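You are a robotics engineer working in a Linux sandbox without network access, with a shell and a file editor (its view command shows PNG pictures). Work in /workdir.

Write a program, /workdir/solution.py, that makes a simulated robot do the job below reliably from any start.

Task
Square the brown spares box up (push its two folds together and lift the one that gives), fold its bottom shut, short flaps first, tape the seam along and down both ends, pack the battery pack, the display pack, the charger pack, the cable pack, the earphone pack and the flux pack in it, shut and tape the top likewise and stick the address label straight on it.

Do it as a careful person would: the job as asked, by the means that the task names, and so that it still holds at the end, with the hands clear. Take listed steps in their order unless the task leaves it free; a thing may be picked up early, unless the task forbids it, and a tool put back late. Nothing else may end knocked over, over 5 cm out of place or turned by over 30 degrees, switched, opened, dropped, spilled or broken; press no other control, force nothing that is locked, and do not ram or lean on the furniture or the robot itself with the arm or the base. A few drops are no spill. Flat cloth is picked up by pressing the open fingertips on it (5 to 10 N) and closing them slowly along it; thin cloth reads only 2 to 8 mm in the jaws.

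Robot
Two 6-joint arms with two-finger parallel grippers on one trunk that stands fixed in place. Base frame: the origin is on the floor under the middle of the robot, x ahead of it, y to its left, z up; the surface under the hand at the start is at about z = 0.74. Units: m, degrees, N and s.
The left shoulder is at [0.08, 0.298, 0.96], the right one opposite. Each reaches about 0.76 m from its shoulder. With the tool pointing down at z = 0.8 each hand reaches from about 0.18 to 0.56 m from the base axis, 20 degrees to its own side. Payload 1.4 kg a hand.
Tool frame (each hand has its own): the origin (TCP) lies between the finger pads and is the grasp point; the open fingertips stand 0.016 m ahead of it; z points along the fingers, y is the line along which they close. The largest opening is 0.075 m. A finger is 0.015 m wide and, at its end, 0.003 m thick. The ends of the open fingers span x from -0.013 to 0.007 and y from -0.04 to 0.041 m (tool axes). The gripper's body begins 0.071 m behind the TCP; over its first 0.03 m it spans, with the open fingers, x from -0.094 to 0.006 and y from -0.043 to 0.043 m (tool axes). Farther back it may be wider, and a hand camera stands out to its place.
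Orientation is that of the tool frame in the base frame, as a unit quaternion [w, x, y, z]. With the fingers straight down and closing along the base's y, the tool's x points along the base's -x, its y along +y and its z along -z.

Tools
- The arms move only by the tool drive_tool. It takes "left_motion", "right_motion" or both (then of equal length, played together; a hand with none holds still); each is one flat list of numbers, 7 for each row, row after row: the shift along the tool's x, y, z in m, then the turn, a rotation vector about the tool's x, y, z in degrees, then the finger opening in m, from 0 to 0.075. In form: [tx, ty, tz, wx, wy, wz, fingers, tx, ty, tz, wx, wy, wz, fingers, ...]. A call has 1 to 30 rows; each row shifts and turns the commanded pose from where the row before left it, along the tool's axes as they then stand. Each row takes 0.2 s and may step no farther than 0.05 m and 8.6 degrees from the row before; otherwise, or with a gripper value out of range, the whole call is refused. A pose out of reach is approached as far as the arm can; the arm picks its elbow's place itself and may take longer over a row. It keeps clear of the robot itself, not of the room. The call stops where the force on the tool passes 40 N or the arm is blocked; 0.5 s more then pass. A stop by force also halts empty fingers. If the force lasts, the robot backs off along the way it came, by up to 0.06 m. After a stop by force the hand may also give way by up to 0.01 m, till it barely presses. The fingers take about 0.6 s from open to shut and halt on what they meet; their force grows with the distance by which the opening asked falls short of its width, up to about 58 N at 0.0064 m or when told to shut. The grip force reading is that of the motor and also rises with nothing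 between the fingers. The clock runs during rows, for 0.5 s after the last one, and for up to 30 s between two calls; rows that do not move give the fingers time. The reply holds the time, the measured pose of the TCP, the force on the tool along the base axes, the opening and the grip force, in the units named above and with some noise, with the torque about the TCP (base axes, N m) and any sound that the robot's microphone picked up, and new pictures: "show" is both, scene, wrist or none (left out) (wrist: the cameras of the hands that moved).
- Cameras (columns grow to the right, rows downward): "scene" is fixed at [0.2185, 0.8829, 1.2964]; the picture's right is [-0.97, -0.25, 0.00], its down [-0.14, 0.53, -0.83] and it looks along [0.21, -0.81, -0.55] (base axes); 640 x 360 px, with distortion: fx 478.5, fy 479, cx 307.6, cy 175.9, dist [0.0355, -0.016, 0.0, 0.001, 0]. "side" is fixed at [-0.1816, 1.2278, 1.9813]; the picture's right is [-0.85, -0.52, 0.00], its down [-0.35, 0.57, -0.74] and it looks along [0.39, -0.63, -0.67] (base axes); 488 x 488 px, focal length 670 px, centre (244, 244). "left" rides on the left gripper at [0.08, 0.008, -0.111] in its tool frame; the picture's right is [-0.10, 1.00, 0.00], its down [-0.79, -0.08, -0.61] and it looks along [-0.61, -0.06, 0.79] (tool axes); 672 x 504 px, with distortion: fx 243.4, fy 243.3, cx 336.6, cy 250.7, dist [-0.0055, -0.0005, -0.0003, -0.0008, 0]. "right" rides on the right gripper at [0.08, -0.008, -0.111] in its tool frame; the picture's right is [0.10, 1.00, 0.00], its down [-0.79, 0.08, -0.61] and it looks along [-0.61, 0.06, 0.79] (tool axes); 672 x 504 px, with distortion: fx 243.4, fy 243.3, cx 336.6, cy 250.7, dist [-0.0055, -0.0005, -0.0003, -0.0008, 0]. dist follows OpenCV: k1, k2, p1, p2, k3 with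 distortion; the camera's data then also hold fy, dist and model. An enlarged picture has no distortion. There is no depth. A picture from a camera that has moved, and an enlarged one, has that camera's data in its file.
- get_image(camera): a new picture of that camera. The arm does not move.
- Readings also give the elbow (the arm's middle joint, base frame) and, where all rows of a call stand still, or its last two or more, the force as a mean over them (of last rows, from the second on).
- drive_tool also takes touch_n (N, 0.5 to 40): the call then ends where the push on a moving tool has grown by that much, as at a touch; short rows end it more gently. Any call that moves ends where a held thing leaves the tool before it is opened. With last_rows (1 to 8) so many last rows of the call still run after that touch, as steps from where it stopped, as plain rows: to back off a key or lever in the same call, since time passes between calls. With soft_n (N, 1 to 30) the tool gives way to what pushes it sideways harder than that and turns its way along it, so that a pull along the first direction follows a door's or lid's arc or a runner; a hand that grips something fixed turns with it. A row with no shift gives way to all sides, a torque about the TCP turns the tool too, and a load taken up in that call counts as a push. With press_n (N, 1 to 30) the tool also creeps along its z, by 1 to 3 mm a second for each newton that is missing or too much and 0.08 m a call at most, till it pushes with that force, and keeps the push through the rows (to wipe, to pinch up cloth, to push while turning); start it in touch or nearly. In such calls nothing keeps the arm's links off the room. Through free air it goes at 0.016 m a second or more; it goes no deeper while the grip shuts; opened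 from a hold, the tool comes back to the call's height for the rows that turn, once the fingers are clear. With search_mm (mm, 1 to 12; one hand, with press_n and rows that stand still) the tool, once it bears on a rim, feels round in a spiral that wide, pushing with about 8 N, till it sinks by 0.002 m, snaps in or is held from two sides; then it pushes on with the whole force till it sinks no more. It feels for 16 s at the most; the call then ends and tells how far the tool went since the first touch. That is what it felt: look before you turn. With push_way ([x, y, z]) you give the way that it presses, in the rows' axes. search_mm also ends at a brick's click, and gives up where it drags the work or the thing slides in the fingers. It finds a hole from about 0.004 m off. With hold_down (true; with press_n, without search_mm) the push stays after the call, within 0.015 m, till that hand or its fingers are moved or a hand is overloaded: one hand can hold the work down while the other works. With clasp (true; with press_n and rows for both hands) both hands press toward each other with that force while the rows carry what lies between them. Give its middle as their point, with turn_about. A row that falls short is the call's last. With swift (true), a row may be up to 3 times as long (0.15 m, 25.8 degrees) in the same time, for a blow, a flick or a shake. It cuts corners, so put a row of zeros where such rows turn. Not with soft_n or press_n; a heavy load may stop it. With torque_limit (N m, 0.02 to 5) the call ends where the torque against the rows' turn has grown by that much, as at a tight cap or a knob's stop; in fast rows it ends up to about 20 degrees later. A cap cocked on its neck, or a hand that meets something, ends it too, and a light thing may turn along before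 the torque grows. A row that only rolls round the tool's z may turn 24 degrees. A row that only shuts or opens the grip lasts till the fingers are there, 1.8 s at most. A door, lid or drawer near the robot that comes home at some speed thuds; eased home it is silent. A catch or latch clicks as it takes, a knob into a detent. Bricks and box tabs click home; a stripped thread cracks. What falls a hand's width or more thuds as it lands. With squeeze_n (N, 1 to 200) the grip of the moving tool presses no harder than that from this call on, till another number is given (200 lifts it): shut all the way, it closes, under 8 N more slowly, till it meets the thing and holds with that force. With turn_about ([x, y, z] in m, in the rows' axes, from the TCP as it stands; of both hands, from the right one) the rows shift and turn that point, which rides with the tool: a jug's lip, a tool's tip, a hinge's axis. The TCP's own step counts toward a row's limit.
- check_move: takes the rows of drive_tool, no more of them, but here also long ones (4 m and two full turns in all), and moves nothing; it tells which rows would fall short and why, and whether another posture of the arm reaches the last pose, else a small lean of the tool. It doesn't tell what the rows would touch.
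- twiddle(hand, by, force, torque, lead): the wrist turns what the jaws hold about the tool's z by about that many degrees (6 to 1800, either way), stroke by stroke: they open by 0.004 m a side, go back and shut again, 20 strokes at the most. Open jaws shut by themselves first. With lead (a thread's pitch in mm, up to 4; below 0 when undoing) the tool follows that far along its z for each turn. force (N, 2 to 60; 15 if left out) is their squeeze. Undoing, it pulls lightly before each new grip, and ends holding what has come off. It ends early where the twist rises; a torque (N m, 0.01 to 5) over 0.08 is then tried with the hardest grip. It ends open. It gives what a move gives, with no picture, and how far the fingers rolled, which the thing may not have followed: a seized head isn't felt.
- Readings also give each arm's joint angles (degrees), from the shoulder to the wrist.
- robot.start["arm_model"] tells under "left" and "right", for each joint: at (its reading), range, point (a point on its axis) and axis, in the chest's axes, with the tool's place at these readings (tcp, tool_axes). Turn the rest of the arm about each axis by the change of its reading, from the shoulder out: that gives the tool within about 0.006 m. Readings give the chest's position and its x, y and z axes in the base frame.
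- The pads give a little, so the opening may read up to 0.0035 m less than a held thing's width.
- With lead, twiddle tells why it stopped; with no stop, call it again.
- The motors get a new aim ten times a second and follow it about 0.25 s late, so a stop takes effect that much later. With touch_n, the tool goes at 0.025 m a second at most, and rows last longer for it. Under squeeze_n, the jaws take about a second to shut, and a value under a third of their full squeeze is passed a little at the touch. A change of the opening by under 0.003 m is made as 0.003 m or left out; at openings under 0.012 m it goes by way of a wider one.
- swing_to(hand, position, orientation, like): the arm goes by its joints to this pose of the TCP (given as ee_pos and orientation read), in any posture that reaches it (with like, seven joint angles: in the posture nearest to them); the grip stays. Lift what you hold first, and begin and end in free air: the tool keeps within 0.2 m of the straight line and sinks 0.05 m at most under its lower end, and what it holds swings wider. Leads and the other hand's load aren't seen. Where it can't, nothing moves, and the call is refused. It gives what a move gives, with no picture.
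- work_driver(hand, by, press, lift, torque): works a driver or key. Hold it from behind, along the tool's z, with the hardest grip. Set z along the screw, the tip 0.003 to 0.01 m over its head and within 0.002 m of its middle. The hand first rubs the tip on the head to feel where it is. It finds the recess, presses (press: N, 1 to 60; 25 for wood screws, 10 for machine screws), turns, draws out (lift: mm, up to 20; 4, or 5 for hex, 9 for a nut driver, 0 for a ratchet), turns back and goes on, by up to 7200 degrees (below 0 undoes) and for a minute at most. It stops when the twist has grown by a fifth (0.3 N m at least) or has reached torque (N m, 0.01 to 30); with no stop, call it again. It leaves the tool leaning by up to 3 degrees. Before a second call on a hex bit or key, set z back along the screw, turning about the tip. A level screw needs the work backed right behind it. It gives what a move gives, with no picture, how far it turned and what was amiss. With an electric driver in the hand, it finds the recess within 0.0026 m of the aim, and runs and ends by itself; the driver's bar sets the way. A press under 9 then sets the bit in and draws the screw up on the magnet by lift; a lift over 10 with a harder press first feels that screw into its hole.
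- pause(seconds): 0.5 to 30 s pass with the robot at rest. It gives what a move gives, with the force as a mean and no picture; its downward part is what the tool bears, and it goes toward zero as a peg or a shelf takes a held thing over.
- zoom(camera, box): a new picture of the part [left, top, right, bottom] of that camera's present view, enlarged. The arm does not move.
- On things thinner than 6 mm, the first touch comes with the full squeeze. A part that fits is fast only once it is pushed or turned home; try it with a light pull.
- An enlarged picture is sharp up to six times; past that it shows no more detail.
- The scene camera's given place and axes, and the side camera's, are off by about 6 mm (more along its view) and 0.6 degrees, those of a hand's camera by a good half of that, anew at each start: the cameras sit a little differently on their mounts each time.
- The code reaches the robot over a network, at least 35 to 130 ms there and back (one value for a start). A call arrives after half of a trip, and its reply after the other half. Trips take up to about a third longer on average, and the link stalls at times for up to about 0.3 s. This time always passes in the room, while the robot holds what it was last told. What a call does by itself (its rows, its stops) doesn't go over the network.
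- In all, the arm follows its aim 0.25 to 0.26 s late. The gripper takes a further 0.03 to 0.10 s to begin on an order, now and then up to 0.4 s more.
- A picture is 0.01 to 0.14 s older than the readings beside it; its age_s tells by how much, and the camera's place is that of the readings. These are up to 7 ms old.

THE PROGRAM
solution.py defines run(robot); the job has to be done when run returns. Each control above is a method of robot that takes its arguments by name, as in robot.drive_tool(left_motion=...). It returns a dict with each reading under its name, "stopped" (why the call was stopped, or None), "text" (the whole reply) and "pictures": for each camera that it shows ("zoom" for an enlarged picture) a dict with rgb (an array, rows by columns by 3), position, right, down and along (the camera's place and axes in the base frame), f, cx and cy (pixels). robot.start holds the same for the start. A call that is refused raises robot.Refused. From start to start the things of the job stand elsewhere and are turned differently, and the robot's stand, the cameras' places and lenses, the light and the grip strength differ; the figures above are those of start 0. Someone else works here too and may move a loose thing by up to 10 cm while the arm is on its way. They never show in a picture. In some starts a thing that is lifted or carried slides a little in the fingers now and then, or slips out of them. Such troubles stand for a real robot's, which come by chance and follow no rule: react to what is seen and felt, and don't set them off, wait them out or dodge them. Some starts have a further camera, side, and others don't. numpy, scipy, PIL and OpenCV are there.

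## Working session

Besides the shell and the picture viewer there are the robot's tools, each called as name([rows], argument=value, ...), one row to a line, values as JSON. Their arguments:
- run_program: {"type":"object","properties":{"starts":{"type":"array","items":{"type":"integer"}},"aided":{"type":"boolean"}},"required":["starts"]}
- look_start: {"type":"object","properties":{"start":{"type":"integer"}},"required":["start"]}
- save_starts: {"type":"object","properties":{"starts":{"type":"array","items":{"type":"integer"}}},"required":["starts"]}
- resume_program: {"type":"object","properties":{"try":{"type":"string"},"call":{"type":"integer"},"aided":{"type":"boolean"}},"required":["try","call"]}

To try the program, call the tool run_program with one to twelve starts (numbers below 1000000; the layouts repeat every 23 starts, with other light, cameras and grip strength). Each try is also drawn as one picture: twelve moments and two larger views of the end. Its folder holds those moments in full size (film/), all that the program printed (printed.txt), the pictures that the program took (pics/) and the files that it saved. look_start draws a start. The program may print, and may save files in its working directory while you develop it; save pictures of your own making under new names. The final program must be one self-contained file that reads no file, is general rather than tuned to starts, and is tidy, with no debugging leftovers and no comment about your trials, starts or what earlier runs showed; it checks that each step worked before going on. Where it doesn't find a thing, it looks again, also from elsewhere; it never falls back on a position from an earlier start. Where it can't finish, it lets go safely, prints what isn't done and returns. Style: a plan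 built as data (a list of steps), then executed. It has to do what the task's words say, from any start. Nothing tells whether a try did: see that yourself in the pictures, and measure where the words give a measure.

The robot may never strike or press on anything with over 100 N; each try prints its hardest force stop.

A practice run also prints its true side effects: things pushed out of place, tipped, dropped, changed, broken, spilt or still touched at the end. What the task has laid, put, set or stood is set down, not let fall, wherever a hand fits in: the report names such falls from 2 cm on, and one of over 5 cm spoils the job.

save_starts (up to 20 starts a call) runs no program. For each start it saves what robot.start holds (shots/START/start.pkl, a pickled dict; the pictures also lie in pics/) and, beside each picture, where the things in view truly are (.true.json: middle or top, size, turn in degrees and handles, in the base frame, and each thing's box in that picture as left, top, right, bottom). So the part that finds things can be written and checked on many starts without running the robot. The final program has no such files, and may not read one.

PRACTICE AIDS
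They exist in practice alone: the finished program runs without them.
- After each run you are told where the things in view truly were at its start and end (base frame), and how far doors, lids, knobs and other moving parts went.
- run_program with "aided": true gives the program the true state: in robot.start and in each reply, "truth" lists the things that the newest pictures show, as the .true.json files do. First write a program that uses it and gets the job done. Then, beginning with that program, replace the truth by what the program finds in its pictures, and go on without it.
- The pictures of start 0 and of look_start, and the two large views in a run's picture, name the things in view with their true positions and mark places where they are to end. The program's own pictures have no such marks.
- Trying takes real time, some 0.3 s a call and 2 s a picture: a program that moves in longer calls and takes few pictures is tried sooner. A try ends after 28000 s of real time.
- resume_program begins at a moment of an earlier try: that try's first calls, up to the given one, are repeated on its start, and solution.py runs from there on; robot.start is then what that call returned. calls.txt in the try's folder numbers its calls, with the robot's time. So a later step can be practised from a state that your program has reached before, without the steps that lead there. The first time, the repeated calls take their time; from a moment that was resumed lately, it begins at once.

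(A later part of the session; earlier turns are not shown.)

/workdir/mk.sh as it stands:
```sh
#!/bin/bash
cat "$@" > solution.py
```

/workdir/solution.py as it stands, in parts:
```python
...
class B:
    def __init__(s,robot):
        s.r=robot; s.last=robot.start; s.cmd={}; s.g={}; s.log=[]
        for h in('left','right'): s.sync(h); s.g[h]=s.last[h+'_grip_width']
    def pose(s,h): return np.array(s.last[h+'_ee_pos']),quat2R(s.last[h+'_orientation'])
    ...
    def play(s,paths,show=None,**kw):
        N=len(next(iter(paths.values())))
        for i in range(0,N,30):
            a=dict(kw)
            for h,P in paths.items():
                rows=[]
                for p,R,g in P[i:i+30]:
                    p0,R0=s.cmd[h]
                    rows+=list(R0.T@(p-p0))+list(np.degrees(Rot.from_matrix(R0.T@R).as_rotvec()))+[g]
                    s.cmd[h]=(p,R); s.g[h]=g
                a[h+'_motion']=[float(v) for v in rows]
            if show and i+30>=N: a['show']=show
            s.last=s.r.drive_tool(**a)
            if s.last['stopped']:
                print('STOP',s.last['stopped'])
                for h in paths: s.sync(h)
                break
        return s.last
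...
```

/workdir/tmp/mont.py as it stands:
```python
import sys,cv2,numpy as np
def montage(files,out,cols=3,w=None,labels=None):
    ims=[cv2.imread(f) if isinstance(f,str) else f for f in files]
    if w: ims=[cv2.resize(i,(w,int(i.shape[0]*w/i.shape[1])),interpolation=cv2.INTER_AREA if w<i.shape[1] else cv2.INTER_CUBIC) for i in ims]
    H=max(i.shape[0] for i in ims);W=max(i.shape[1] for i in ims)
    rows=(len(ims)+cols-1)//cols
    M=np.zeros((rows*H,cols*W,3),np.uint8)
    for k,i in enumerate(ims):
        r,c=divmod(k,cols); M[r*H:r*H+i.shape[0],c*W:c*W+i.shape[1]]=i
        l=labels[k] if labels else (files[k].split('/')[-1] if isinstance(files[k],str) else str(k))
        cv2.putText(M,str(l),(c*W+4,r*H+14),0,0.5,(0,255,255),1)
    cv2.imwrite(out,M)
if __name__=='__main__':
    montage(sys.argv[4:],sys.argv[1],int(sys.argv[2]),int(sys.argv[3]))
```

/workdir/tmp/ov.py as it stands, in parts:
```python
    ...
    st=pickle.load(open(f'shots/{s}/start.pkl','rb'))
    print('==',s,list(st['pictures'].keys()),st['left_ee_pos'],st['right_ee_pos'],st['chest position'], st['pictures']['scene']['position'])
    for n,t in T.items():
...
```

View /workdir/tmp/m.png

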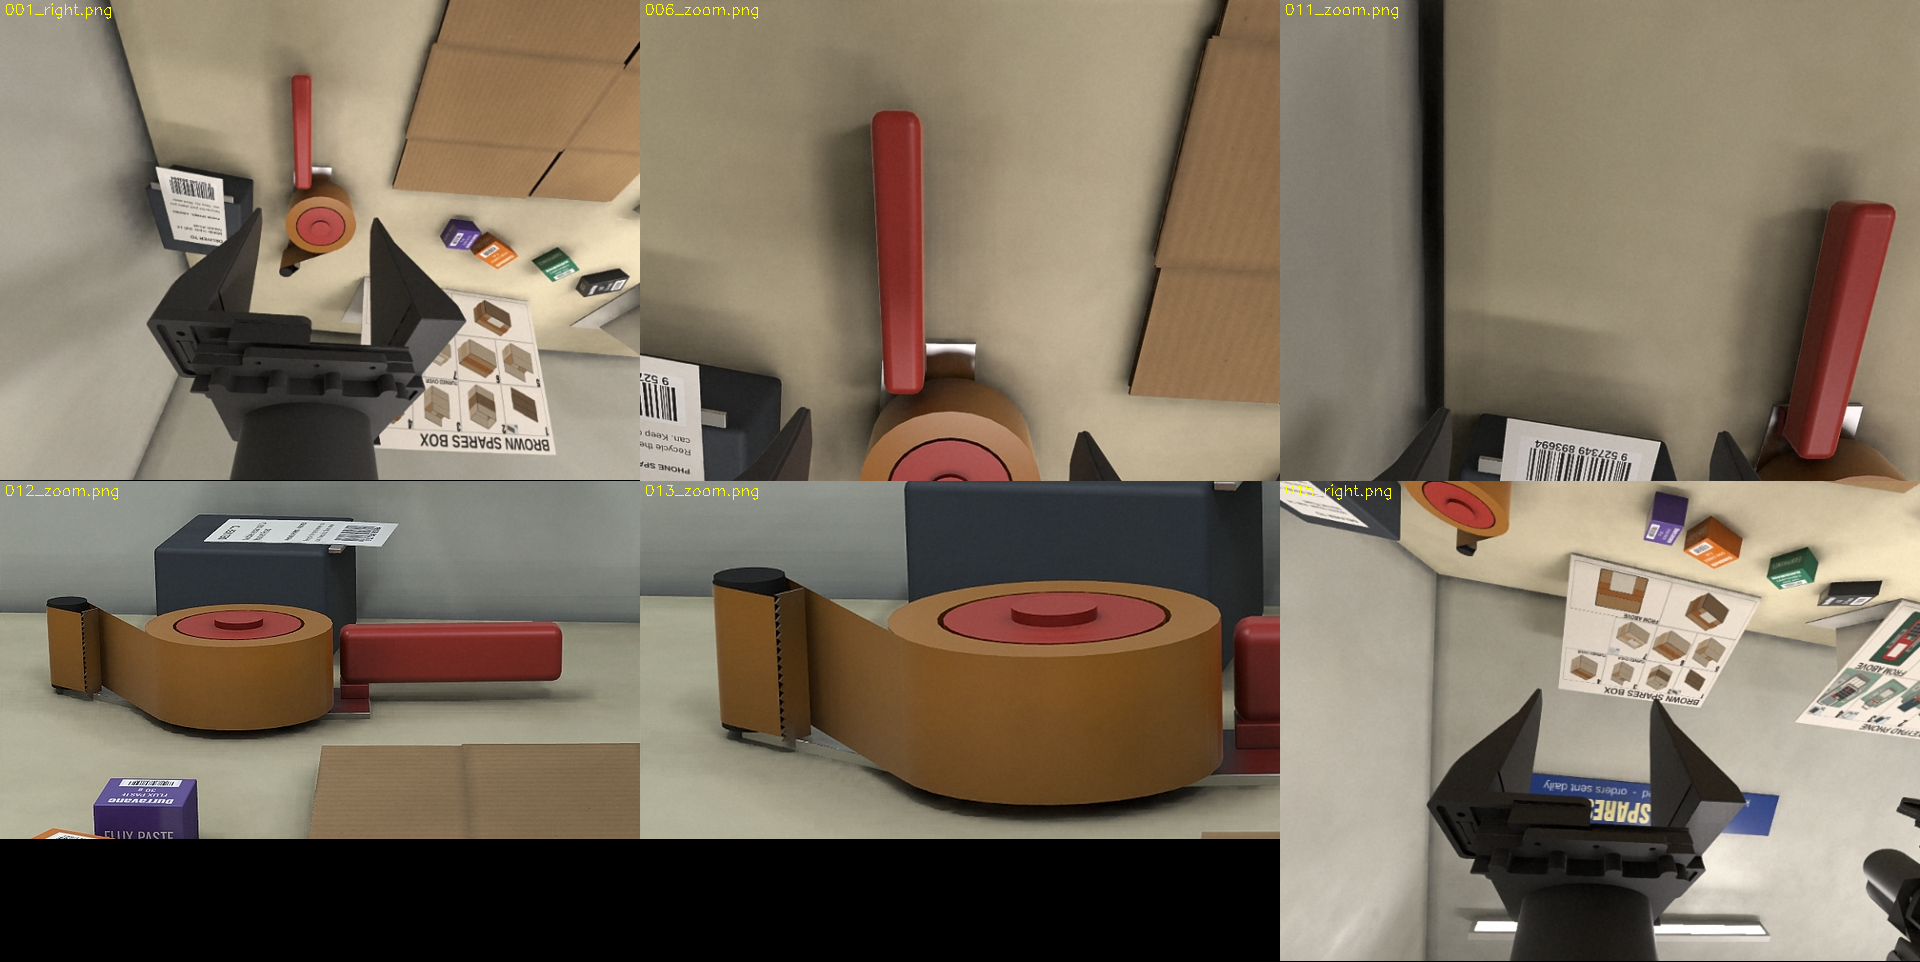

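```bash
cd /workdir; cat > tmp/k.py <<'E'
import pickle,numpy as np
np.set_printoptions(suppress=True,precision=4,linewidth=200)
from scipy.spatial.transform import Rotation as Rot
for s in (0,12,5):
  st=pickle.load(open(f'shots/{s}/start.pkl','rb'))
  for h in ('left','right'):
    m=st['arm_model'][h]
    idx=[0,1,3,4,5,6]
    P=np.array(m['point'])[idx];A=np.array(m['axis'])[idx];q=np.array(m['at'])[idx]
    tcp=np.array(m['tcp']);T=np.array(m['tool_axes']).T
    # to the zero posture
    ref=np.array([0,0,90,0,90,0])
    for i in range(6):
        R=Rot.from_rotvec(A[i]*np.radians(ref[i]-q[i])).as_matrix()
        for j in range(i+1,6):
            P[j]=P[i]+R@(P[j]-P[i]);A[j]=R@A[j]
        tcp=P[i]+R@(tcp-P[i]);T=R@T
    print(s,h);print(np.hstack([P,A]));print(tcp,T.T.ravel())
E
python3 tmp/k.py
```

```text
0 left
[[ 0.06    0.3    -0.0409  0.      0.     -1.    ]
 [ 0.08    0.3    -0.     -0.0001  1.      0.    ]
 [ 0.08    0.3     0.264  -0.0001  1.      0.    ]
 [ 0.325   0.3     0.324  -0.0001  1.     -0.    ]
 [ 0.3989  0.3     0.3635 -0.0003 -0.      1.    ]
 [ 0.4343  0.3     0.324  -1.     -0.     -0.0003]]
[0.5652 0.3    0.2801] [ 0.0003  0.     -1.     -0.      1.      0.      1.      0.      0.0003]
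0 right
[[ 0.06   -0.3    -0.0409  0.      0.      1.    ]
 [ 0.08   -0.3     0.      0.      1.      0.    ]
 [ 0.08   -0.3     0.264   0.      1.     -0.    ]
 [ 0.3249 -0.3     0.324   0.      1.     -0.    ]
 [ 0.399  -0.3     0.3636  0.0001 -0.     -1.    ]
 [ 0.4342 -0.3     0.3241  1.     -0.0001  0.0001]]
[ 0.5653 -0.3     0.2801] [ 0.0001  0.     -1.      0.0001  1.     -0.      1.     -0.0001  0.0001]
12 left
[[ 0.06    0.3    -0.0409  0.      0.     -1.    ]
 [ 0.08    0.2999  0.      0.0001  1.      0.    ]
 [ 0.0799  0.3     0.264   0.0001  1.      0.    ]
 [ 0.3249  0.2999  0.324   0.0001  1.     -0.    ]
 [ 0.3989  0.3     0.3636 -0.      0.      1.    ]
 [ 0.4342  0.3     0.3241 -1.     -0.      0.    ]]
[0.5653 0.3    0.2801] [-0.0001 -0.0001 -1.     -0.      1.     -0.0001  1.      0.     -0.    ]
12 right
[[ 0.06   -0.3    -0.0409  0.      0.      1.    ]
 [ 0.08   -0.3    -0.     -0.0001  1.      0.    ]
 [ 0.08   -0.3     0.264  -0.0001  1.     -0.    ]
 [ 0.325  -0.2999  0.324  -0.0001  1.     -0.    ]
 [ 0.399  -0.3     0.3635  0.      0.     -1.    ]
 [ 0.4343 -0.2999  0.324   1.      0.0002  0.    ]]
[ 0.5652 -0.2999  0.28  ] [-0.      0.0001 -1.     -0.0002  1.      0.0001  1.      0.0002  0.    ]
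5 left
[[ 0.06    0.3    -0.0409  0.      0.     -1.    ]
 [ 0.08    0.2999  0.      0.      1.      0.    ]
 [ 0.08    0.2999  0.264   0.      1.      0.    ]
 [ 0.3251  0.2999  0.324   0.      1.     -0.    ]
 [ 0.3991  0.3     0.3635  0.0002 -0.      1.    ]
 [ 0.4344  0.2999  0.324  -1.     -0.0001  0.0001]]
[0.5654 0.2999 0.2799] [-0.0002  0.     -1.     -0.0001  1.      0.      1.      0.0001 -0.0001]
5 right
[[ 0.06   -0.3    -0.0409  0.      0.      1.    ]
 [ 0.08   -0.2999  0.      0.      1.      0.    ]
 [ 0.08   -0.3     0.264   0.      1.      0.    ]
 [ 0.325  -0.3     0.324   0.      1.      0.    ]
 [ 0.399  -0.3     0.3635 -0.      0.     -1.    ]
 [ 0.4343 -0.3001  0.324   1.     -0.0001 -0.    ]]
[ 0.5653 -0.3001  0.28  ] [-0.      0.     -1.      0.      1.     -0.      1.     -0.0001 -0.    ]
```

```bash
cd /workdir; cat > src/kin.py <<'E'
import numpy as np, cv2, json, pickle
from scipy.spatial.transform import Rotation as Rot
np.set_printoptions(suppress=True,precision=4,linewidth=220)
def V(*a): return np.array(a,float)
def unit(v): v=np.asarray(v,float); return v/np.linalg.norm(v)
def quat2R(q): return Rot.from_quat([q[1],q[2],q[3],q[0]]).as_matrix()
def R2quat(R):
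    q=Rot.from_matrix(R).as_quat(); return [float(q[3]),float(q[0]),float(q[1]),float(q[2])]
def rot(axis,deg): return Rot.from_rotvec(unit(axis)*np.radians(deg)).as_matrix()
def rvec(R): return np.degrees(Rot.from_matrix(R).as_rotvec())
def frame(z,x):
    z=unit(z); x=np.array(x,float); x=unit(x-z*(x@z))
    return np.column_stack([x,np.cross(z,x),z])
X,Y,Z=np.eye(3)
DOWN=frame(-Z,-X)
SIDE={'left':1.0,'right':-1.0}
LO=V(-148,-88,2,-88,2,-118); HI=V(173,118,175,88,178,118)
def chain(h,q):
    """joint points and the tool pose for six joint readings"""
    s=-SIDE[h]
    R=rot(Z,s*q[0]); p=V(0.06,0.3*SIDE[h],0.96)+R@V(0.02,0,0); pts=[p]
    R=R@rot(Y,q[1]); p=p+R@V(0,0,0.264); pts.append(p)
    R=R@rot(Y,q[2]-90); p=p+R@V(0.245,0,0.06); pts.append(p)
    R=R@rot(Y,q[3]); p=p+R@V(0.074,0,0); pts.append(p)
    R=R@rot(Z,-s*(q[4]-90))@rot(X,s*q[5])
    p=p+R@V(0.1663,0,-0.044)
    return pts,p,R@np.array([[0,0,1],[0,1,0],[-1,0,0.]])
def fk(h,q): return chain(h,q)[1:]
def ik(h,p,R):
    """joint readings and the least margin to a limit in degrees (negative: out of reach)"""
    s=-SIDE[h]
    W=p-0.1663*R[:,2]-0.044*R[:,0]-V(0.06,0.3*SIDE[h],0.96)
    a=np.arctan2(W[1],W[0]); e=V(np.cos(a),np.sin(a),0); n=V(-e[1],e[0],0)
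    z=R[:,2]; pitch=np.arctan2(-z[2],z@e); yaw=np.arcsin(np.clip(z@n,-1,1))
    r=np.hypot(W[0],W[1])-0.02-0.074*np.cos(pitch); v=W[2]+0.074*np.sin(pitch)
    l1,l2=0.264,np.hypot(0.245,0.06); d=np.hypot(r,v)
    over=d-(l1+l2-0.002); d=np.clip(d,0.03,l1+l2-0.002)
    q2=np.pi/2-np.arctan2(v,r)-np.arccos(np.clip((l1*l1+d*d-l2*l2)/(2*l1*d),-1,1))
    q3=np.pi-np.arccos(np.clip((l1*l1+l2*l2-d*d)/(2*l1*l2),-1,1))+np.arctan2(0.06,0.245)
    q4=pitch-q2-(q3-np.pi/2)
    u=e*np.cos(pitch)-Z*np.sin(pitch); up=np.cross(u,n)
    roll=np.arctan2(-R[:,0]@np.cross(z,up),-R[:,0]@up)
    q=np.degrees([s*a,q2,q3,q4,np.pi/2-s*yaw,s*roll]); q[3]=(q[3]+180)%360-180
    return q,min((q-LO).min(),(HI-q).min(),-over*1000)
def six(q7): return np.delete(np.array(q7,float),2)
E
cat > tmp/k2.py <<'E'
exec(open('src/kin.py').read())
for s in (0,12,9,18):
  st=pickle.load(open(f'shots/{s}/start.pkl','rb'))
  for h in SIDE:
    q=six(st[h+'_joint angles']); p,R=fk(h,q)
    print((p-st[h+'_ee_pos'])*1000, rvec(R.T@quat2R(st[h+'_orientation'])), ik(h,p,R)[0]-q)
rng=np.random.default_rng(0);bad=0
for i in range(1000):
  for h in SIDE:
    q=rng.uniform([-60,-10,30,-80,10,-110],[60,90,140,80,170,110]);p,R=fk(h,q)
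    if abs(ik(h,p,R)[0]-q).max()>0.01: bad+=1
print(bad)
E
python3 tmp/k2.py
```

```text
[ 0.0603  0.1141 -0.0652] [ 0.0678 -0.0179  0.0297] [ 0.  0. -0.  0.  0.  0.]
[-0.0573  0.126  -0.1487] [ 0.0446 -0.0865 -0.0026] [ 0.  0. -0.  0. -0.  0.]
[0.2467 0.1515 0.235 ] [ 0.0124 -0.0031 -0.0125] [-0.  0.  0. -0.  0. -0.]
[0.1117 0.3076 0.3155] [ 0.0072  0.0718 -0.024 ] [-0. -0.  0. -0.  0. -0.]
[ 0.0337 -0.1359 -0.1694] [0.0635 0.0183 0.0133] [ 0. -0.  0.  0.  0. -0.]
[-0.1748  0.0455 -0.4213] [-0.0676 -0.0419  0.0688] [-0. -0.  0. -0.  0. -0.]
[-0.3665  0.0304 -0.1492] [ 0.0498 -0.0529  0.0424] [ 0.  0. -0.  0.  0. -0.]
[ 0.2757 -0.1001  0.0453] [ 0.0112  0.0764 -0.1316] [-0.  0. -0.  0.  0.  0.]
1
```

```bash
cd /workdir; cat > src/base0.py <<'E'
class B:
    def __init__(s,robot):
        s.r=robot; s.last=robot.start; s.cmd={}; s.g={}; s.T={}; s.n=0
        for h in SIDE: s.sync(h); s.g[h]=s.last[h+'_grip_width']
        s.note(s.last)
    def note(s,r):
        for t in r.get('truth',[]) or []: s.T[t['name'].replace('brown spares ','')]=t
        return r
    def pose(s,h): return np.array(s.last[h+'_ee_pos']),quat2R(s.last[h+'_orientation'])
    def sync(s,h): s.cmd[h]=s.pose(h)
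    def rep(s,tag,hs=('left','right')):
        for h in hs:
            p,R=s.pose(h); cp,cR=s.cmd[h]
            print(f"[{s.n}] {tag} t={s.last['clock']} {h[0]} p={p.round(3)} e={((p-cp)*1000).round(0)} re={rvec(R@cR.T).round(0)} F={s.last[h+'_force']} g={s.last[h+'_grip_width']} {s.last['stopped'] or ''}")
    def call(s,name,**a):
        s.n+=1; r=getattr(s.r,name)(**a); s.note(r)
        if 'clock' in r and 'left_ee_pos' in r: s.last=r
        for k in r:
            if 'sound' in k or 'heard' in k: print('   SOUND',k,r[k])
        return r
    def zoom(s,cam,p,half):
        P=s.r.start['pictures'][cam] if cam in('scene','side') else None
        if P is None:
            t,R=s.pose(cam); sg=SIDE[cam]
            P=dict(position=t+R@V(0.08,0.008*sg,-0.111),right=R@V(-0.1*sg,1,0),down=R@V(-0.79,-0.08*sg,-0.61),along=R@V(-0.61,-0.06*sg,0.79),f=243.4,cx=336.6,cy=250.7); w,hh=672,504
        else: hh,w=P['rgb'].shape[:2]
        d=np.array(p)-P['position']; z=d@P['along']; u=P['cx']+P['f']*(d@P['right'])/z; v=P['cy']+P['f']*(d@P['down'])/z
        a=min(max(P['f']*half/z,w/12),w/2-1); b=a*hh/w
        u=np.clip(u,a,w-a); v=np.clip(v,b,hh-b)
        return s.call('zoom',camera=cam,box=[int(u-a),int(v-b),int(u+a),int(v+b)])
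    def move(s,step=0.02,turn=6,show=None,n=None,kw={},**goals):
        N=1
        for h,(p,R,*g) in goals.items():
            p0,R0=s.cmd[h]
            N=max(N,int(np.ceil(np.linalg.norm(np.array(p)-p0)/step)),int(np.ceil(np.linalg.norm(rvec(R0.T@R))/turn)))
        if n: N=n
        paths={}
        for h,(p,R,*g) in goals.items():
            p0,R0=s.cmd[h]; rv=Rot.from_matrix(R0.T@R).as_rotvec()
            if g: s.g[h]=g[0]
            paths[h]=[(p0+(np.array(p)-p0)*k/N,R0@Rot.from_rotvec(rv*k/N).as_matrix(),s.g[h]) for k in range(1,N+1)]
        return s.play(paths,show,**kw)
    def grip(s,h,g,show=None,**kw):
        return s.play({h:[(*s.cmd[h],g)]*2},show,**kw)
    def play(s,paths,show=None,**kw):
        N=len(next(iter(paths.values())))
        for h,P in paths.items():
            m=[ik(h,p,R)[1] for p,R,g in P]
            if min(m)<0: print('   REACH',h,np.argmin(m),len(m),min(m),ik(h,*P[np.argmin(m)][:2])[0].round(0))
        for i in range(0,N,30):
            a=dict(kw)
            for h,P in paths.items():
                rows=[]
                for p,R,g in P[i:i+30]:
                    p0,R0=s.cmd[h]
                    rows+=list(R0.T@(p-p0))+list(rvec(R0.T@R))+[g]
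                    s.cmd[h]=(p,R); s.g[h]=g
                a[h+'_motion']=[float(v) for v in rows]
            if show and i+30>=N: a['show']=show
            s.call('drive_tool',**a)
            if s.last['stopped']:
                print('   STOP',s.last['stopped'])
                for h in paths: s.sync(h)
                break
        return s.last
E
cat > exp/e2.py <<'E'
def run(robot):
    b=B(robot)
    S=robot.start['pictures']['scene']
    p=V(0.33,0.55,0.93); d=p-S['position']; d[2]=0; d=unit(d)
    R=frame(-Z,np.cross(Z,d)*-1)
    b.move(left=(p,R),right=(V(0.44,-0.21,0.90),DOWN),show='wrist'); b.rep('a')
    b.zoom('scene',p+V(0,0,0.05),0.16)
    b.zoom('right',V(0.60,-0.2,0.79),0.08)
    for i in range(8):
        b.move(left=(p+V(0.001*(i+1),0,0),R)); b.rep('s',['left'])
    b.move(left=(p,rot(Z,-90)@R))
    b.zoom('scene',p+V(0,0,0.05),0.16)
    b.grip('left',0)
    b.zoom('scene',p+V(0,0,0.05),0.16)
    g=b.T['red tape gun']; R=rot(Z,g['yaw'])@DOWN; u=-R[:,0]
    h=np.array(g['handles'][0])+0.02*u
    b.move(right=(h+V(0,0,0.06),R),left=(V(0.3,0.3,0.95),DOWN),show='wrist'); b.rep('above')
    b.move(right=(h+V(0,0,-0.005),R),step=0.01); b.rep('at',['right'])
    b.grip('right',0,show='both'); b.rep('grip',['right']); print(b.last['right_grasp_force'])
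    b.zoom('scene',h+0.06*u,0.2)
    b.move(right=(h+V(0,0,0.08),R),step=0.01); b.rep('lift',['right'])
    r=b.call('pause',seconds=1); b.rep('pause',['right']); print(r['right_torque'])
    b.call('get_image',camera='right')
    b.zoom('scene',h+0.06*u+V(0,0,0.08),0.2); print(b.T['red tape gun'])
    b.zoom('right',h+0.2*u+V(0,0,0.08),0.08)
    b.move(right=(h+V(0,0,0.16),R),step=0.01); b.rep('lift',['right'])
    R2=frame(X,Y)
    R1=frame(-Z,-Y)
    b.move(right=(V(0.42,-0.15,0.93),R1),step=0.02); b.rep('turn',['right'])
    b.move(right=(V(0.50,-0.15,0.98),frame(X,-Y)),step=0.02); b.rep('turn',['right'])
    b.call('get_image',camera='scene'); print(b.T['red tape gun'])
    b.call('get_image',camera='left')
    b.call('get_image',camera='right')
    b.zoom('left',V(0.5,0.0,0.98),0.12)
    b.zoom('side',V(0.5,0.0,0.98),0.2)
E
./mk.sh src/kin.py src/base0.py exp/e2.py
```

```text
(no output)
```

run_program(starts=[12], aided=true)

```text
start 12: the program ran to its end; ended at 38 s after 32 calls; force stops 0; side effects: so gun is still touched; picture: runs/005_start12/film.png
truly, at the start (base frame, m): brown spares box middle [0.317, 0.166, 0.742], turned -85.0 degrees; battery pack middle [0.385, 0.516, 0.751], turned 157.0 degrees; brown spares box inside top [0.275, 0.163, 0.818], turned -85.0 degrees; display pack middle [0.605, 0.454, 0.752], turned -148.0 degrees; charger pack middle [0.411, 0.372, 0.758], turned 83.0 degrees; cable pack middle [0.555, 0.154, 0.754], turned -22.0 degrees; earphone pack middle [0.569, 0.302, 0.755], turned 152.0 degrees; flux pack middle [0.527, 0.069, 0.756], turned 2.0 degrees; address label middle [0.509, -0.354, 0.815], turned -93.0 degrees; brown spares box left bottom flap middle [0.232, 0.194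, 0.748], turned to 0.0 degrees (shut 90.0, open 0.0); brown spares box left wall middle [0.314, 0.201, 0.748], turned to 2.0 degrees (shut 90.0, open 0.0); brown spares box front bottom flap middle [0.231, 0.159, 0.742], turned to 0.0 degrees (shut 90.0, open 0.0); brown spares box left top flap middle [0.396, 0.209, 0.748], turned to 0.0 degrees (shut 90.0, open 0.0); label feeder middle [0.535, -0.355, 0.777], turned -93.0 degrees; brown spares box front top flap middle [0.403, 0.174, 0.742], turned to 0.0 degrees (shut 90.0, open 0.0); red tape gun middle [0.489, -0.195, 0.769], turned 7.0 degrees
truly, at the end (base frame, m): brown spares box middle [0.317, 0.166, 0.742], turned -85.0 degrees; battery pack middle [0.385, 0.516, 0.751], turned 157.0 degrees; brown spares box inside top [0.275, 0.163, 0.818], turned -85.0 degrees; display pack middle [0.605, 0.454, 0.752], turned -148.0 degrees; charger pack middle [0.411, 0.372, 0.758], turned 83.0 degrees; cable pack middle [0.555, 0.154, 0.754], turned -22.0 degrees; earphone pack middle [0.569, 0.302, 0.755], turned 152.0 degrees; flux pack middle [0.527, 0.069, 0.756], turned 2.0 degrees; address label middle [0.509, -0.354, 0.815], turned -93.0 degrees; red tape gun middle [0.497, -0.078, 0.935], turned 90.0 degrees; brown spares box left wall middle [0.314, 0.201, 0.748], turned to 2.0 degrees (shut 90.0, open 0.0); brown spares box left top flap middle [0.396, 0.209, 0.748], turned to 0.0 degrees (shut 90.0, open 0.0); brown spares box left bottom flap middle [0.232, 0.194, 0.748], turned to 0.0 degrees (shut 90.0, open 0.0); brown spares box front top flap middle [0.403, 0.174, 0.742], turned to 0.0 degrees (shut 90.0, open 0.0); brown spares box right top flap middle [0.415, -0.011, 0.744], turned to -0.0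 degrees (shut 90.0, open 0.0); brown spares box front bottom flap middle [0.231, 0.159, 0.742], turned to 0.0 degrees (shut 90.0, open 0.0)
truly, parts that move: brown spares box left bottom flap turns from 90 (shut) to 0 (open) degrees: 0 at the start, 0 to 0 on the way, 0 at the end; brown spares box left wall turns from 90 (shut) to 0 (open) degrees: 2 at the start, 2 to 2 on the way, 2 at the end; brown spares box front bottom flap turns from 90 (shut) to 0 (open) degrees: 0 at the start, 0 to 0 on the way, 0 at the end; brown spares box left top flap turns from 90 (shut) to 0 (open) degrees: 0 at the start, 0 to 0 on the way, 0 at the end; brown spares box front top flap turns from 90 (shut) to 0 (open) degrees: 0 at the start, 0 to 0 on the way, 0 at the end; brown spares box right top flap turns from 90 (shut) to 0 (open) degrees: -0 at the start, -0 to -0 on the way, -0 at the end; brown spares box right wall turns from 90 (shut) to 0 (open) degrees: 2 at the start, 2 to 2 on the way, 2 at the end; brown spares box back top flap turns from 90 (shut) to 0 (open) degrees: 0 at the start, 0 to 0 on the way, 0 at the end
[1] a t=3.4 l p=[0.329 0.548 0.932] e=[-1. -2.  2.] re=[ 1. -0.  1.] F=[-3.8, -3.1, -0.5] g=0.075 
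[1] a t=3.4 r p=[ 0.44  -0.212  0.902] e=[ 0. -2.  2.] re=[ 0. -1.  1.] F=[-5.9, -2.2, -1.7] g=0.075 
[4] s t=4.5 l p=[0.328 0.548 0.932] e=[-3. -2.  2.] re=[ 1. -0.  0.] F=[-4.4, -3.0, -1.6] g=0.075 
[5] s t=5.3 l p=[0.329 0.549 0.933] e=[-3. -1.  3.] re=[ 1. -0.  0.] F=[-4.3, -3.5, -1.4] g=0.075 
[6] s t=6.1 l p=[0.33  0.549 0.933] e=[-3. -1.  3.] re=[ 1. -0.  0.] F=[-4.9, -3.4, -1.1] g=0.075 
[7] s t=6.9 l p=[0.33  0.55  0.933] e=[-4. -0.  3.] re=[ 1. -0.  0.] F=[-4.5, -3.5, -1.4] g=0.075 
[8] s t=7.7 l p=[0.332 0.55  0.934] e=[-3.  0.  4.] re=[ 1. -0.  0.] F=[-4.7, -3.1, -1.1] g=0.075 
[9] s t=8.6 l p=[0.333 0.55  0.934] e=[-3.  0.  4.] re=[ 1. -0.  0.] F=[-5.5, -2.5, -0.8] g=0.075 
[10] s t=9.4 l p=[0.334 0.55  0.933] e=[-3.  0.  3.] re=[1. 0. 0.] F=[-5.6, -3.3, -1.8] g=0.075 
[11] s t=10.2 l p=[0.335 0.551 0.934] e=[-3.  1.  4.] re=[ 1. -0.  0.] F=[-5.4, -2.4, -2.6] g=0.075 
   REACH left 15 16 -6.755943834872994 [ -37.   16.   98.   66.   90. -125.]
   REACH left 0 2 -6.755943834872994 [ -37.   16.   98.   66.   90. -125.]
[16] above t=19.5 l p=[0.332 0.298 0.945] e=[32. -2. -5.] re=[-0.  0.  4.] F=[3.2, 0.0, 0.2] g=0.0 
[16] above t=19.5 r p=[ 0.419 -0.221  0.836] e=[1. 1. 7.] re=[ 0. -0. -1.] F=[0.5, 0.7, 0.4] g=0.075 
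[17] at t=21.6 r p=[ 0.421 -0.22   0.774] e=[ 4.  1. 10.] re=[ 0. -1. -1.] F=[-0.1, -0.4, 1.4] g=0.075 
[18] grip t=23.0 r p=[ 0.423 -0.22   0.774] e=[ 5.  1. 10.] re=[ 0. -1. -1.] F=[0.1, -0.4, 5.1] g=0.0217 
52.0
[20] lift t=25.5 r p=[ 0.403 -0.226  0.827] e=[-15.  -4. -22.] re=[-1.  4. -1.] F=[0.4, 0.8, -6.1] g=0.0217 
[21] pause t=27.1 r p=[ 0.401 -0.226  0.828] e=[-17.  -4. -21.] re=[-1.  5. -1.] F=[-0.4, -0.1, -7.5] g=0.0217 
[-0.12, 0.35, 0.0]
{'name': 'red tape gun', 'centre': [0.465, -0.199, 0.814], 'size': [0.307, 0.125, 0.058], 'yaw': 9.0, 'tilt': 5, 'foot_top_z': [0.772, 0.857], 'handles': [[0.376, -0.23, 0.822]]}
[25] lift t=29.9 r p=[ 0.409 -0.224  0.906] e=[ -9.  -3. -23.] re=[-1.  4. -1.] F=[0.5, 0.2, -6.6] g=0.0217 
[26] turn t=33.3 r p=[ 0.418 -0.155  0.915] e=[ -3.  -5. -15.] re=[-2.  3. -2.] F=[5.7, 3.0, -2.6] g=0.0217 
[27] turn t=37.0 r p=[ 0.498 -0.148  0.948] e=[ -2.   3. -32.] re=[-5.  8.  1.] F=[0.5, 0.7, -1.0] g=0.0217 
{'name': 'red tape gun', 'centre': [0.496, -0.078, 0.933], 'size': [0.307, 0.125, 0.058], 'yaw': 90.0, 'tilt': 85, 'foot_top_z': [0.85, 1.017], 'handles': [[0.498, -0.168, 0.962]]}
```

```bash
cd /workdir; ls runs/005_start12/pics | grep png | tr '\n' ' '; python3 tmp/mont.py tmp/m.png 3 640 runs/005_start12/pics/{002_zoom,013_zoom,015_zoom,003_zoom,018_right,019_zoom,024_zoom,028_scene,031_zoom}.png
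```

```text
000_left.png 000_right.png 000_scene.png 000_side.png 001_left.png 001_right.png 002_zoom.png 003_zoom.png 015_zoom.png 017_zoom.png 018_left.png 018_right.png 021_right.png 021_scene.png 022_zoom.png 025_right.png 026_zoom.png 027_zoom.png 033_scene.png 034_left.png 035_right.png 036_zoom.png 037_zoom.png [ WARN:0@0.013] global loadsave.cpp:275 findDecoder imread_('runs/005_start12/pics/013_zoom.png'): can't open/read file: check file path/integrity
[ WARN:0@0.037] global loadsave.cpp:275 findDecoder imread_('runs/005_start12/pics/019_zoom.png'): can't open/read file: check file path/integrity
[ WARN:0@0.037] global loadsave.cpp:275 findDecoder imread_('runs/005_start12/pics/024_zoom.png'): can't open/read file: check file path/integrity
[ WARN:0@0.037] global loadsave.cpp:275 findDecoder imread_('runs/005_start12/pics/028_scene.png'): can't open/read file: check file path/integrity
[ WARN:0@0.037] global loadsave.cpp:275 findDecoder imread_('runs/005_start12/pics/031_zoom.png'): can't open/read file: check file path/integrity
Traceback (most recent call last):
  File "/workdir/tmp/mont.py", line 14, in <module>
    montage(sys.argv[4:],sys.argv[1],int(sys.argv[2]),int(sys.argv[3]))
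    ~~~~~~~^^^^^^^^^^^^^^^^^^^^^^^^^^^^^^^^^^^^^^^^^^^^^^^^^^^^^^^^^^^^
  File "/workdir/tmp/mont.py", line 4, in montage
    if w: ims=[cv2.resize(i,(w,int(i.shape[0]*w/i.shape[1])),interpolation=cv2.INTER_AREA if w<i.shape[1] else cv2.INTER_CUBIC) for i in ims]
                                   ^^^^^^^
AttributeError: 'NoneType' object has no attribute 'shape'
```

View /workdir/tmp/m.png

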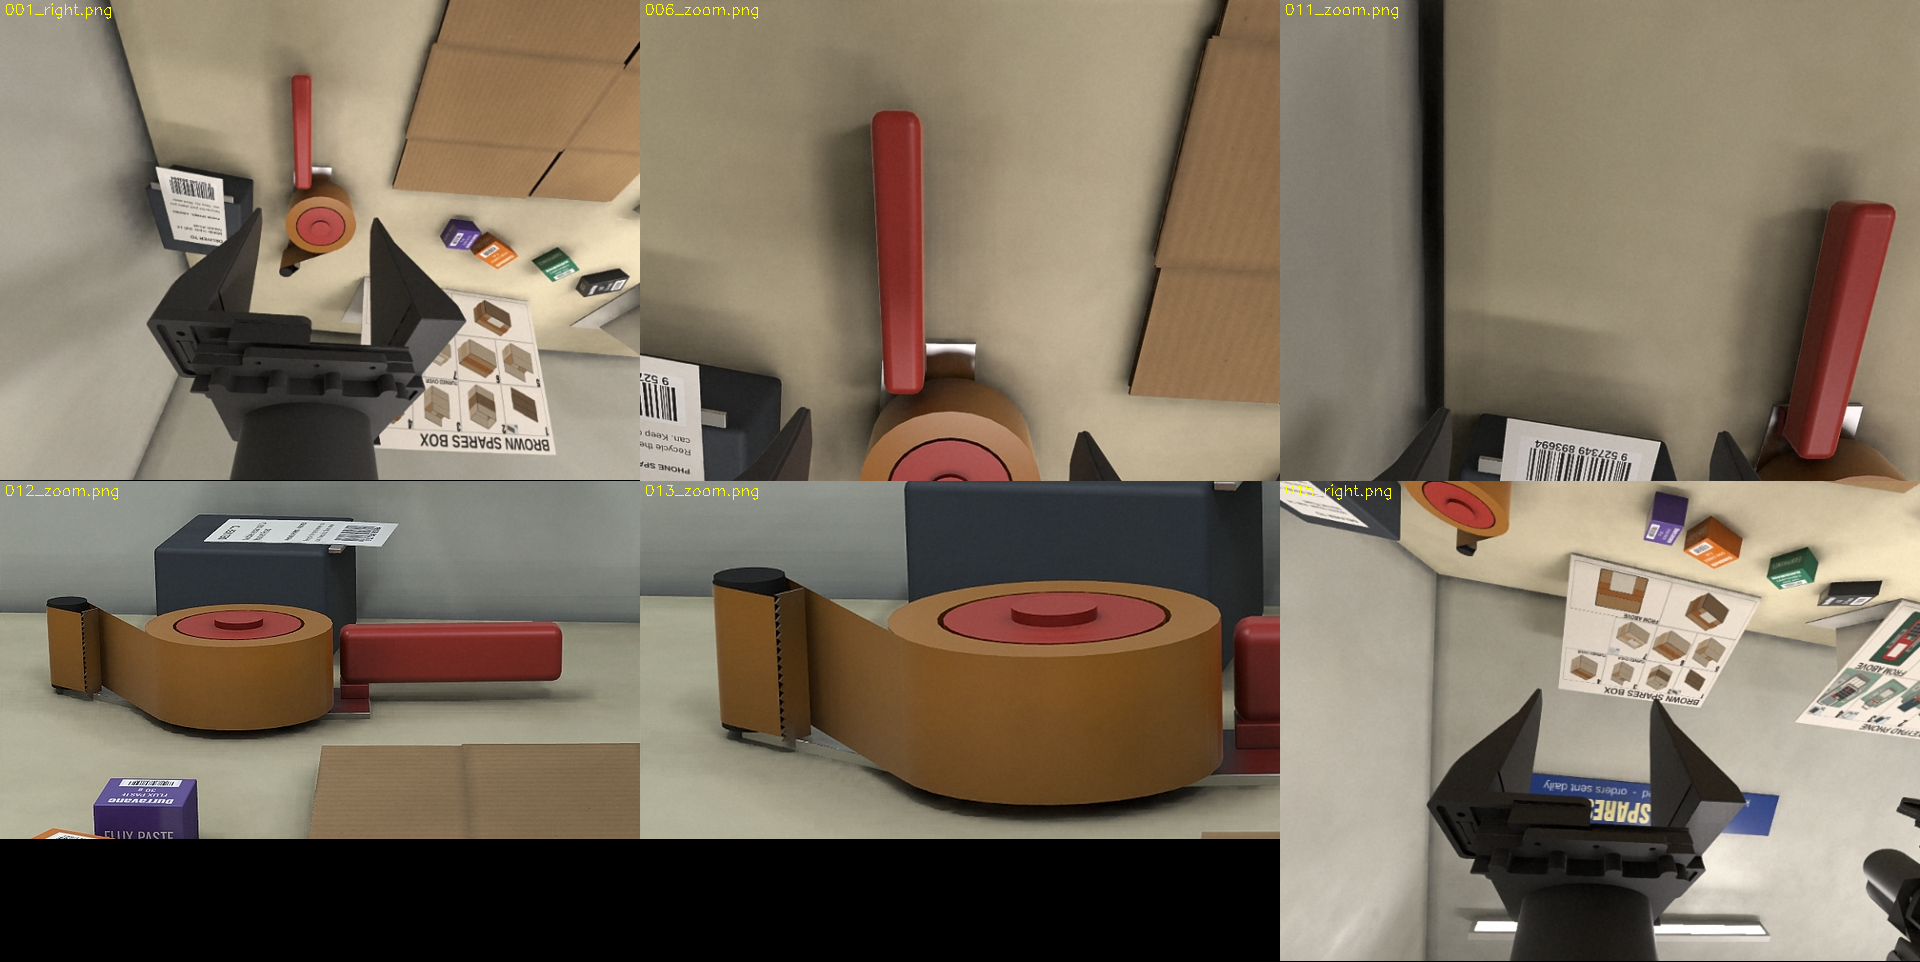

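```bash
cd /workdir; cat > tmp/m.py <<'E'
#!/usr/bin/env python3
"""m.py RUN cols width [indices|all|name filters]: montage of a run's pictures (after the start's)"""
import sys,glob,os
sys.path.insert(0,'/workdir/tmp')
from mont import montage
if os.path.exists('tmp/m.png'): os.remove('tmp/m.png')
run=sys.argv[1]
runs=sorted(glob.glob('runs/*'),key=lambda r:int(r.split('/')[1].split('_')[0]))
d=runs[int(run)] if run.startswith('-') else [r for r in runs if int(r.split('/')[1].split('_')[0])==int(run)][0]
F=[f for f in sorted(glob.glob(d+'/pics/*.png')) if not os.path.basename(f).startswith('000')]
sel=sys.argv[4:]
if sel and sel[0]=='film': 
    F=sorted(glob.glob(d+'/film/*.png')); sel=sel[1:]
elif sel and sel[0]=='own':
    F=sorted(f for f in glob.glob(d+'/*.png')+glob.glob(d+'/*.jpg') if 'film' not in f); sel=sel[1:]
out=[]
for s in sel or ['all']:
    if s=='all': out+=F
    elif ':' in s: a,b=s.split(':'); out+=F[int(a) if a else None:int(b) if b else None]
    elif s.lstrip('-').isdigit(): out.append(F[int(s)])
    else: out+=[f for f in F if s in os.path.basename(f)]
print(d,len(F),len(out))
montage(out,'tmp/m.png',int(sys.argv[2]),int(sys.argv[3]),[f'{F.index(f)}:{os.path.basename(f)[:-4]}' for f in out])
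E
chmod +x tmp/m.py; tmp/m.py -1 3 600 2 4 5 3 8 10 13 14 17; head -20 runs/005_start12/calls.txt | tr '\n' ';'
```

```text
runs/005_start12 19 9
1 3.4 s drive_tool;2 3.5 s zoom;3 3.7 s zoom;4 4.5 s drive_tool;5 5.3 s drive_tool;6 6.1 s drive_tool;7 6.9 s drive_tool;8 7.7 s drive_tool;9 8.6 s drive_tool;10 9.4 s drive_tool;11 10.2 s drive_tool;12 14.0 s drive_tool;13 14.1 s zoom;14 15.8 s drive_tool;15 15.9 s zoom;16 19.5 s drive_tool;17 21.6 s drive_tool;18 23.0 s drive_tool;19 23.1 s zoom;20 25.5 s drive_tool;
```

View /workdir/tmp/m.png

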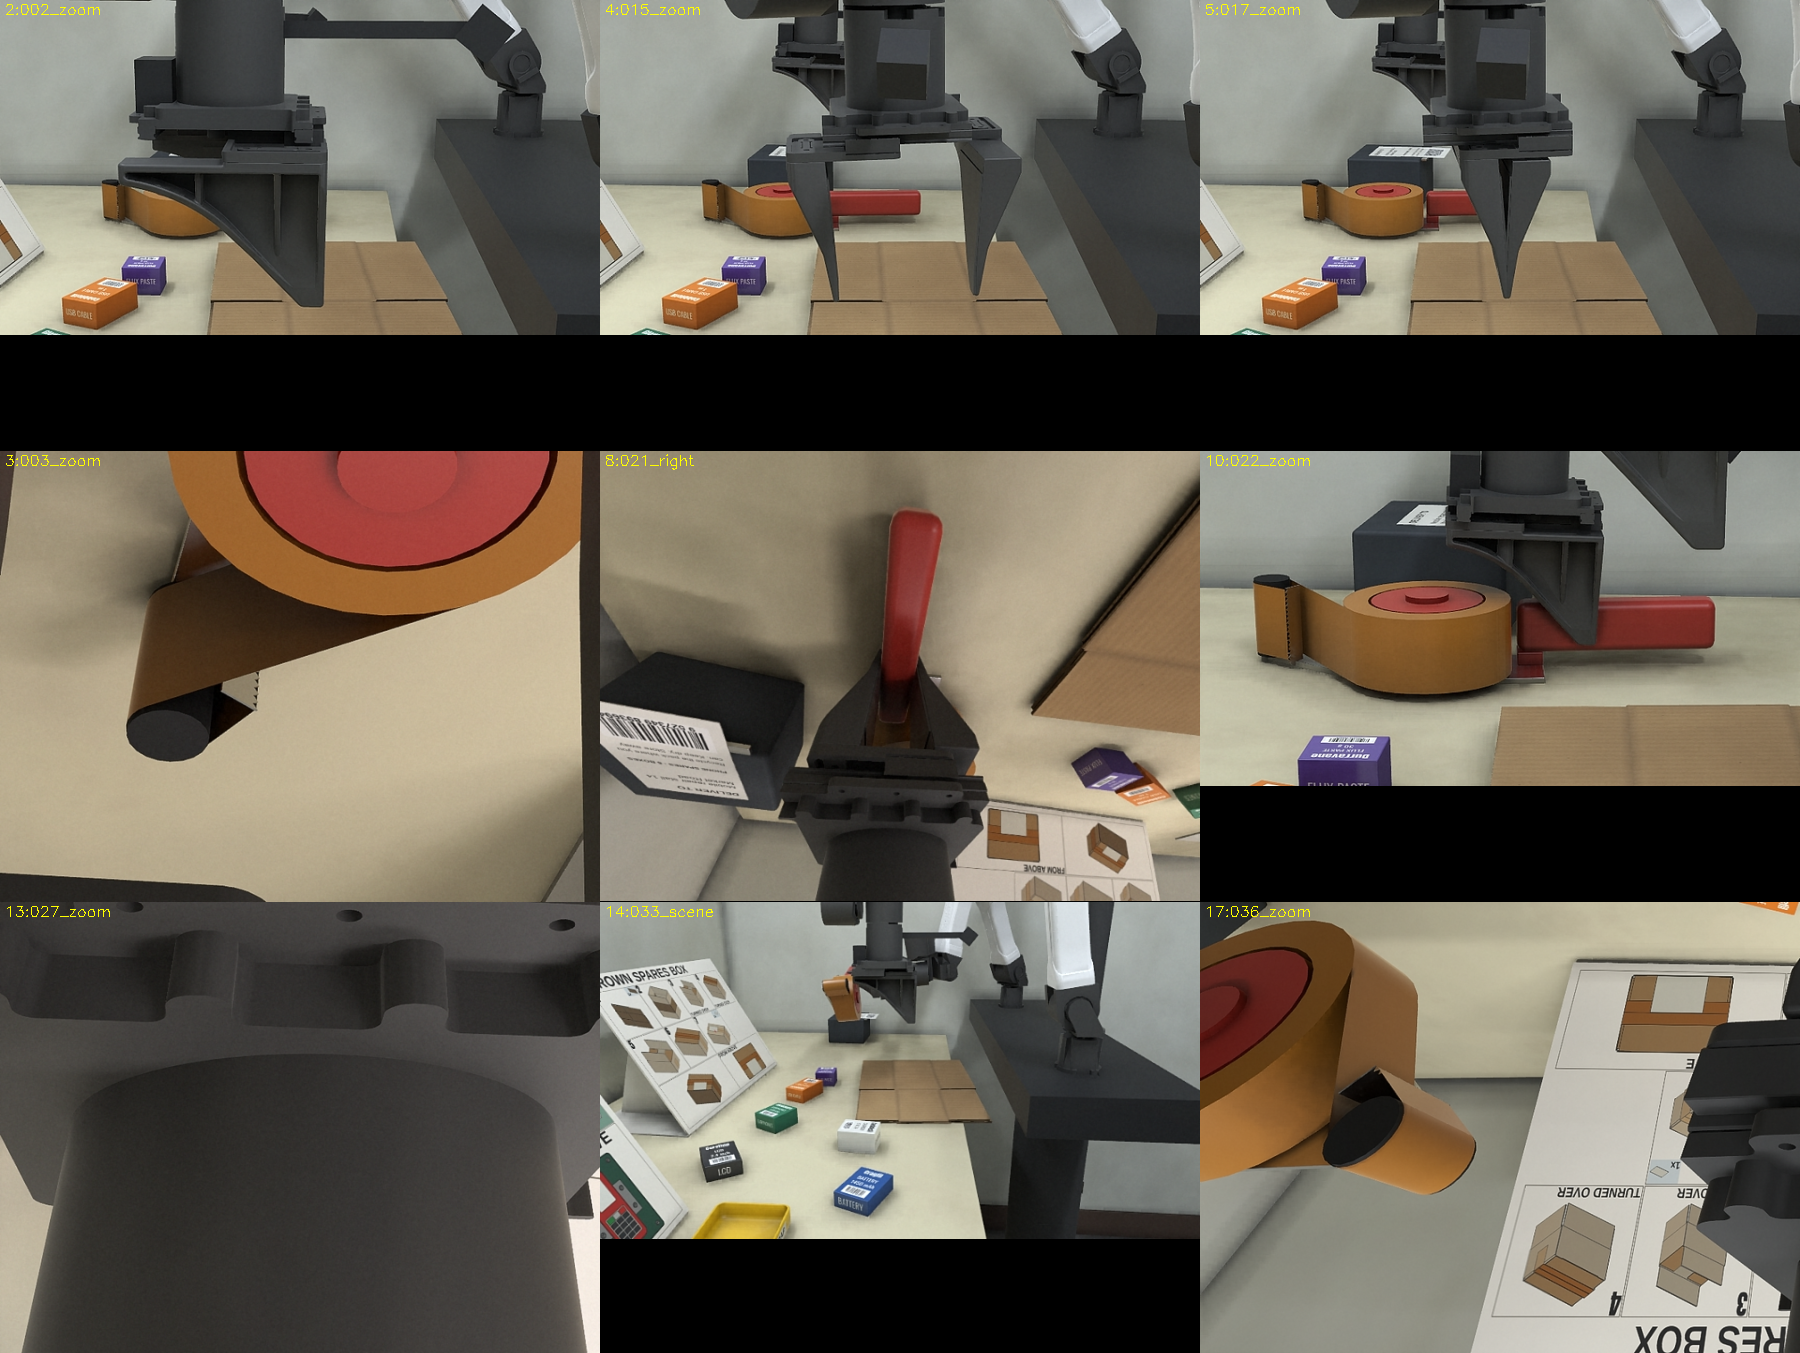

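```bash
cd /workdir; cat > tmp/vis.py <<'E'
exec(open('/workdir/src/kin.py').read())
def load(f):
    P=json.load(open(f.replace('.png','.json'))); P={k:(np.array(v) if isinstance(v,list) else v) for k,v in P.items()}
    P['bgr']=cv2.imread(f); P['rgb']=P['bgr'][...,::-1].copy(); return P
def proj(P,X):
    d=np.asarray(X)-P['position']; z=d@P['along']; x=d@P['right']/z; y=d@P['down']/z
    if 'dist' in P:
        k1,k2,p1,p2,k3=P['dist']; r2=x*x+y*y; k=1+k1*r2+k2*r2**2+k3*r2**3
        x,y=x*k+2*p1*x*y+p2*(r2+2*x*x),y*k+p1*(r2+2*y*y)+2*p2*x*y
    return np.stack([P['cx']+P['f']*x,P['cy']+P.get('fy',P['f'])*y],-1)
def rect(P,o,ex,ey,xr,yr,res=0.00025,grid=0.01):
    xs=np.arange(*xr,res); ys=np.arange(yr[1],yr[0],-res)
    G=o+xs[None,:,None]*ex+ys[:,None,None]*ey; uv=proj(P,G).astype(np.float32)
    im=cv2.remap(P['bgr'],uv[...,0],uv[...,1],cv2.INTER_CUBIC)
    if grid:
        ov=im.copy()
        for x in np.arange(np.ceil(xr[0]/grid)*grid,xr[1],grid):
            u=int(round((x-xr[0])/res)); cv2.line(ov,(u,0),(u,9999),(255,255,0),1); cv2.putText(im,f'{x*1000:.0f}',(u-8,10),0,0.33,(255,0,0))
        for y in np.arange(np.ceil(yr[0]/grid)*grid,yr[1],grid):
            v=int(round((yr[1]-y)/res)); cv2.line(ov,(0,v),(9999,v),(255,255,0),1); cv2.putText(im,f'{y*1000:.0f}',(0,v+3),0,0.33,(255,0,0))
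        im=cv2.addWeighted(im,0.75,ov,0.25,0)
    return im
E
cat > tmp/a.py <<'E'
exec(open('tmp/vis.py').read())
R=rot(Z,7);o=V(0.489,-0.195,0.794)
a=rect(load('runs/005_start12/pics/003_zoom.png'),o,R[:,0],R[:,1],(-0.17,0.19),(-0.08,0.08))
b=rect(load('runs/005_start12/pics/001_right.png'),o,R[:,0],R[:,1],(-0.17,0.19),(-0.08,0.08))
cv2.imwrite('tmp/m.png',np.vstack([a,b]))
E
python3 tmp/a.py
```

```text
(no output)
```

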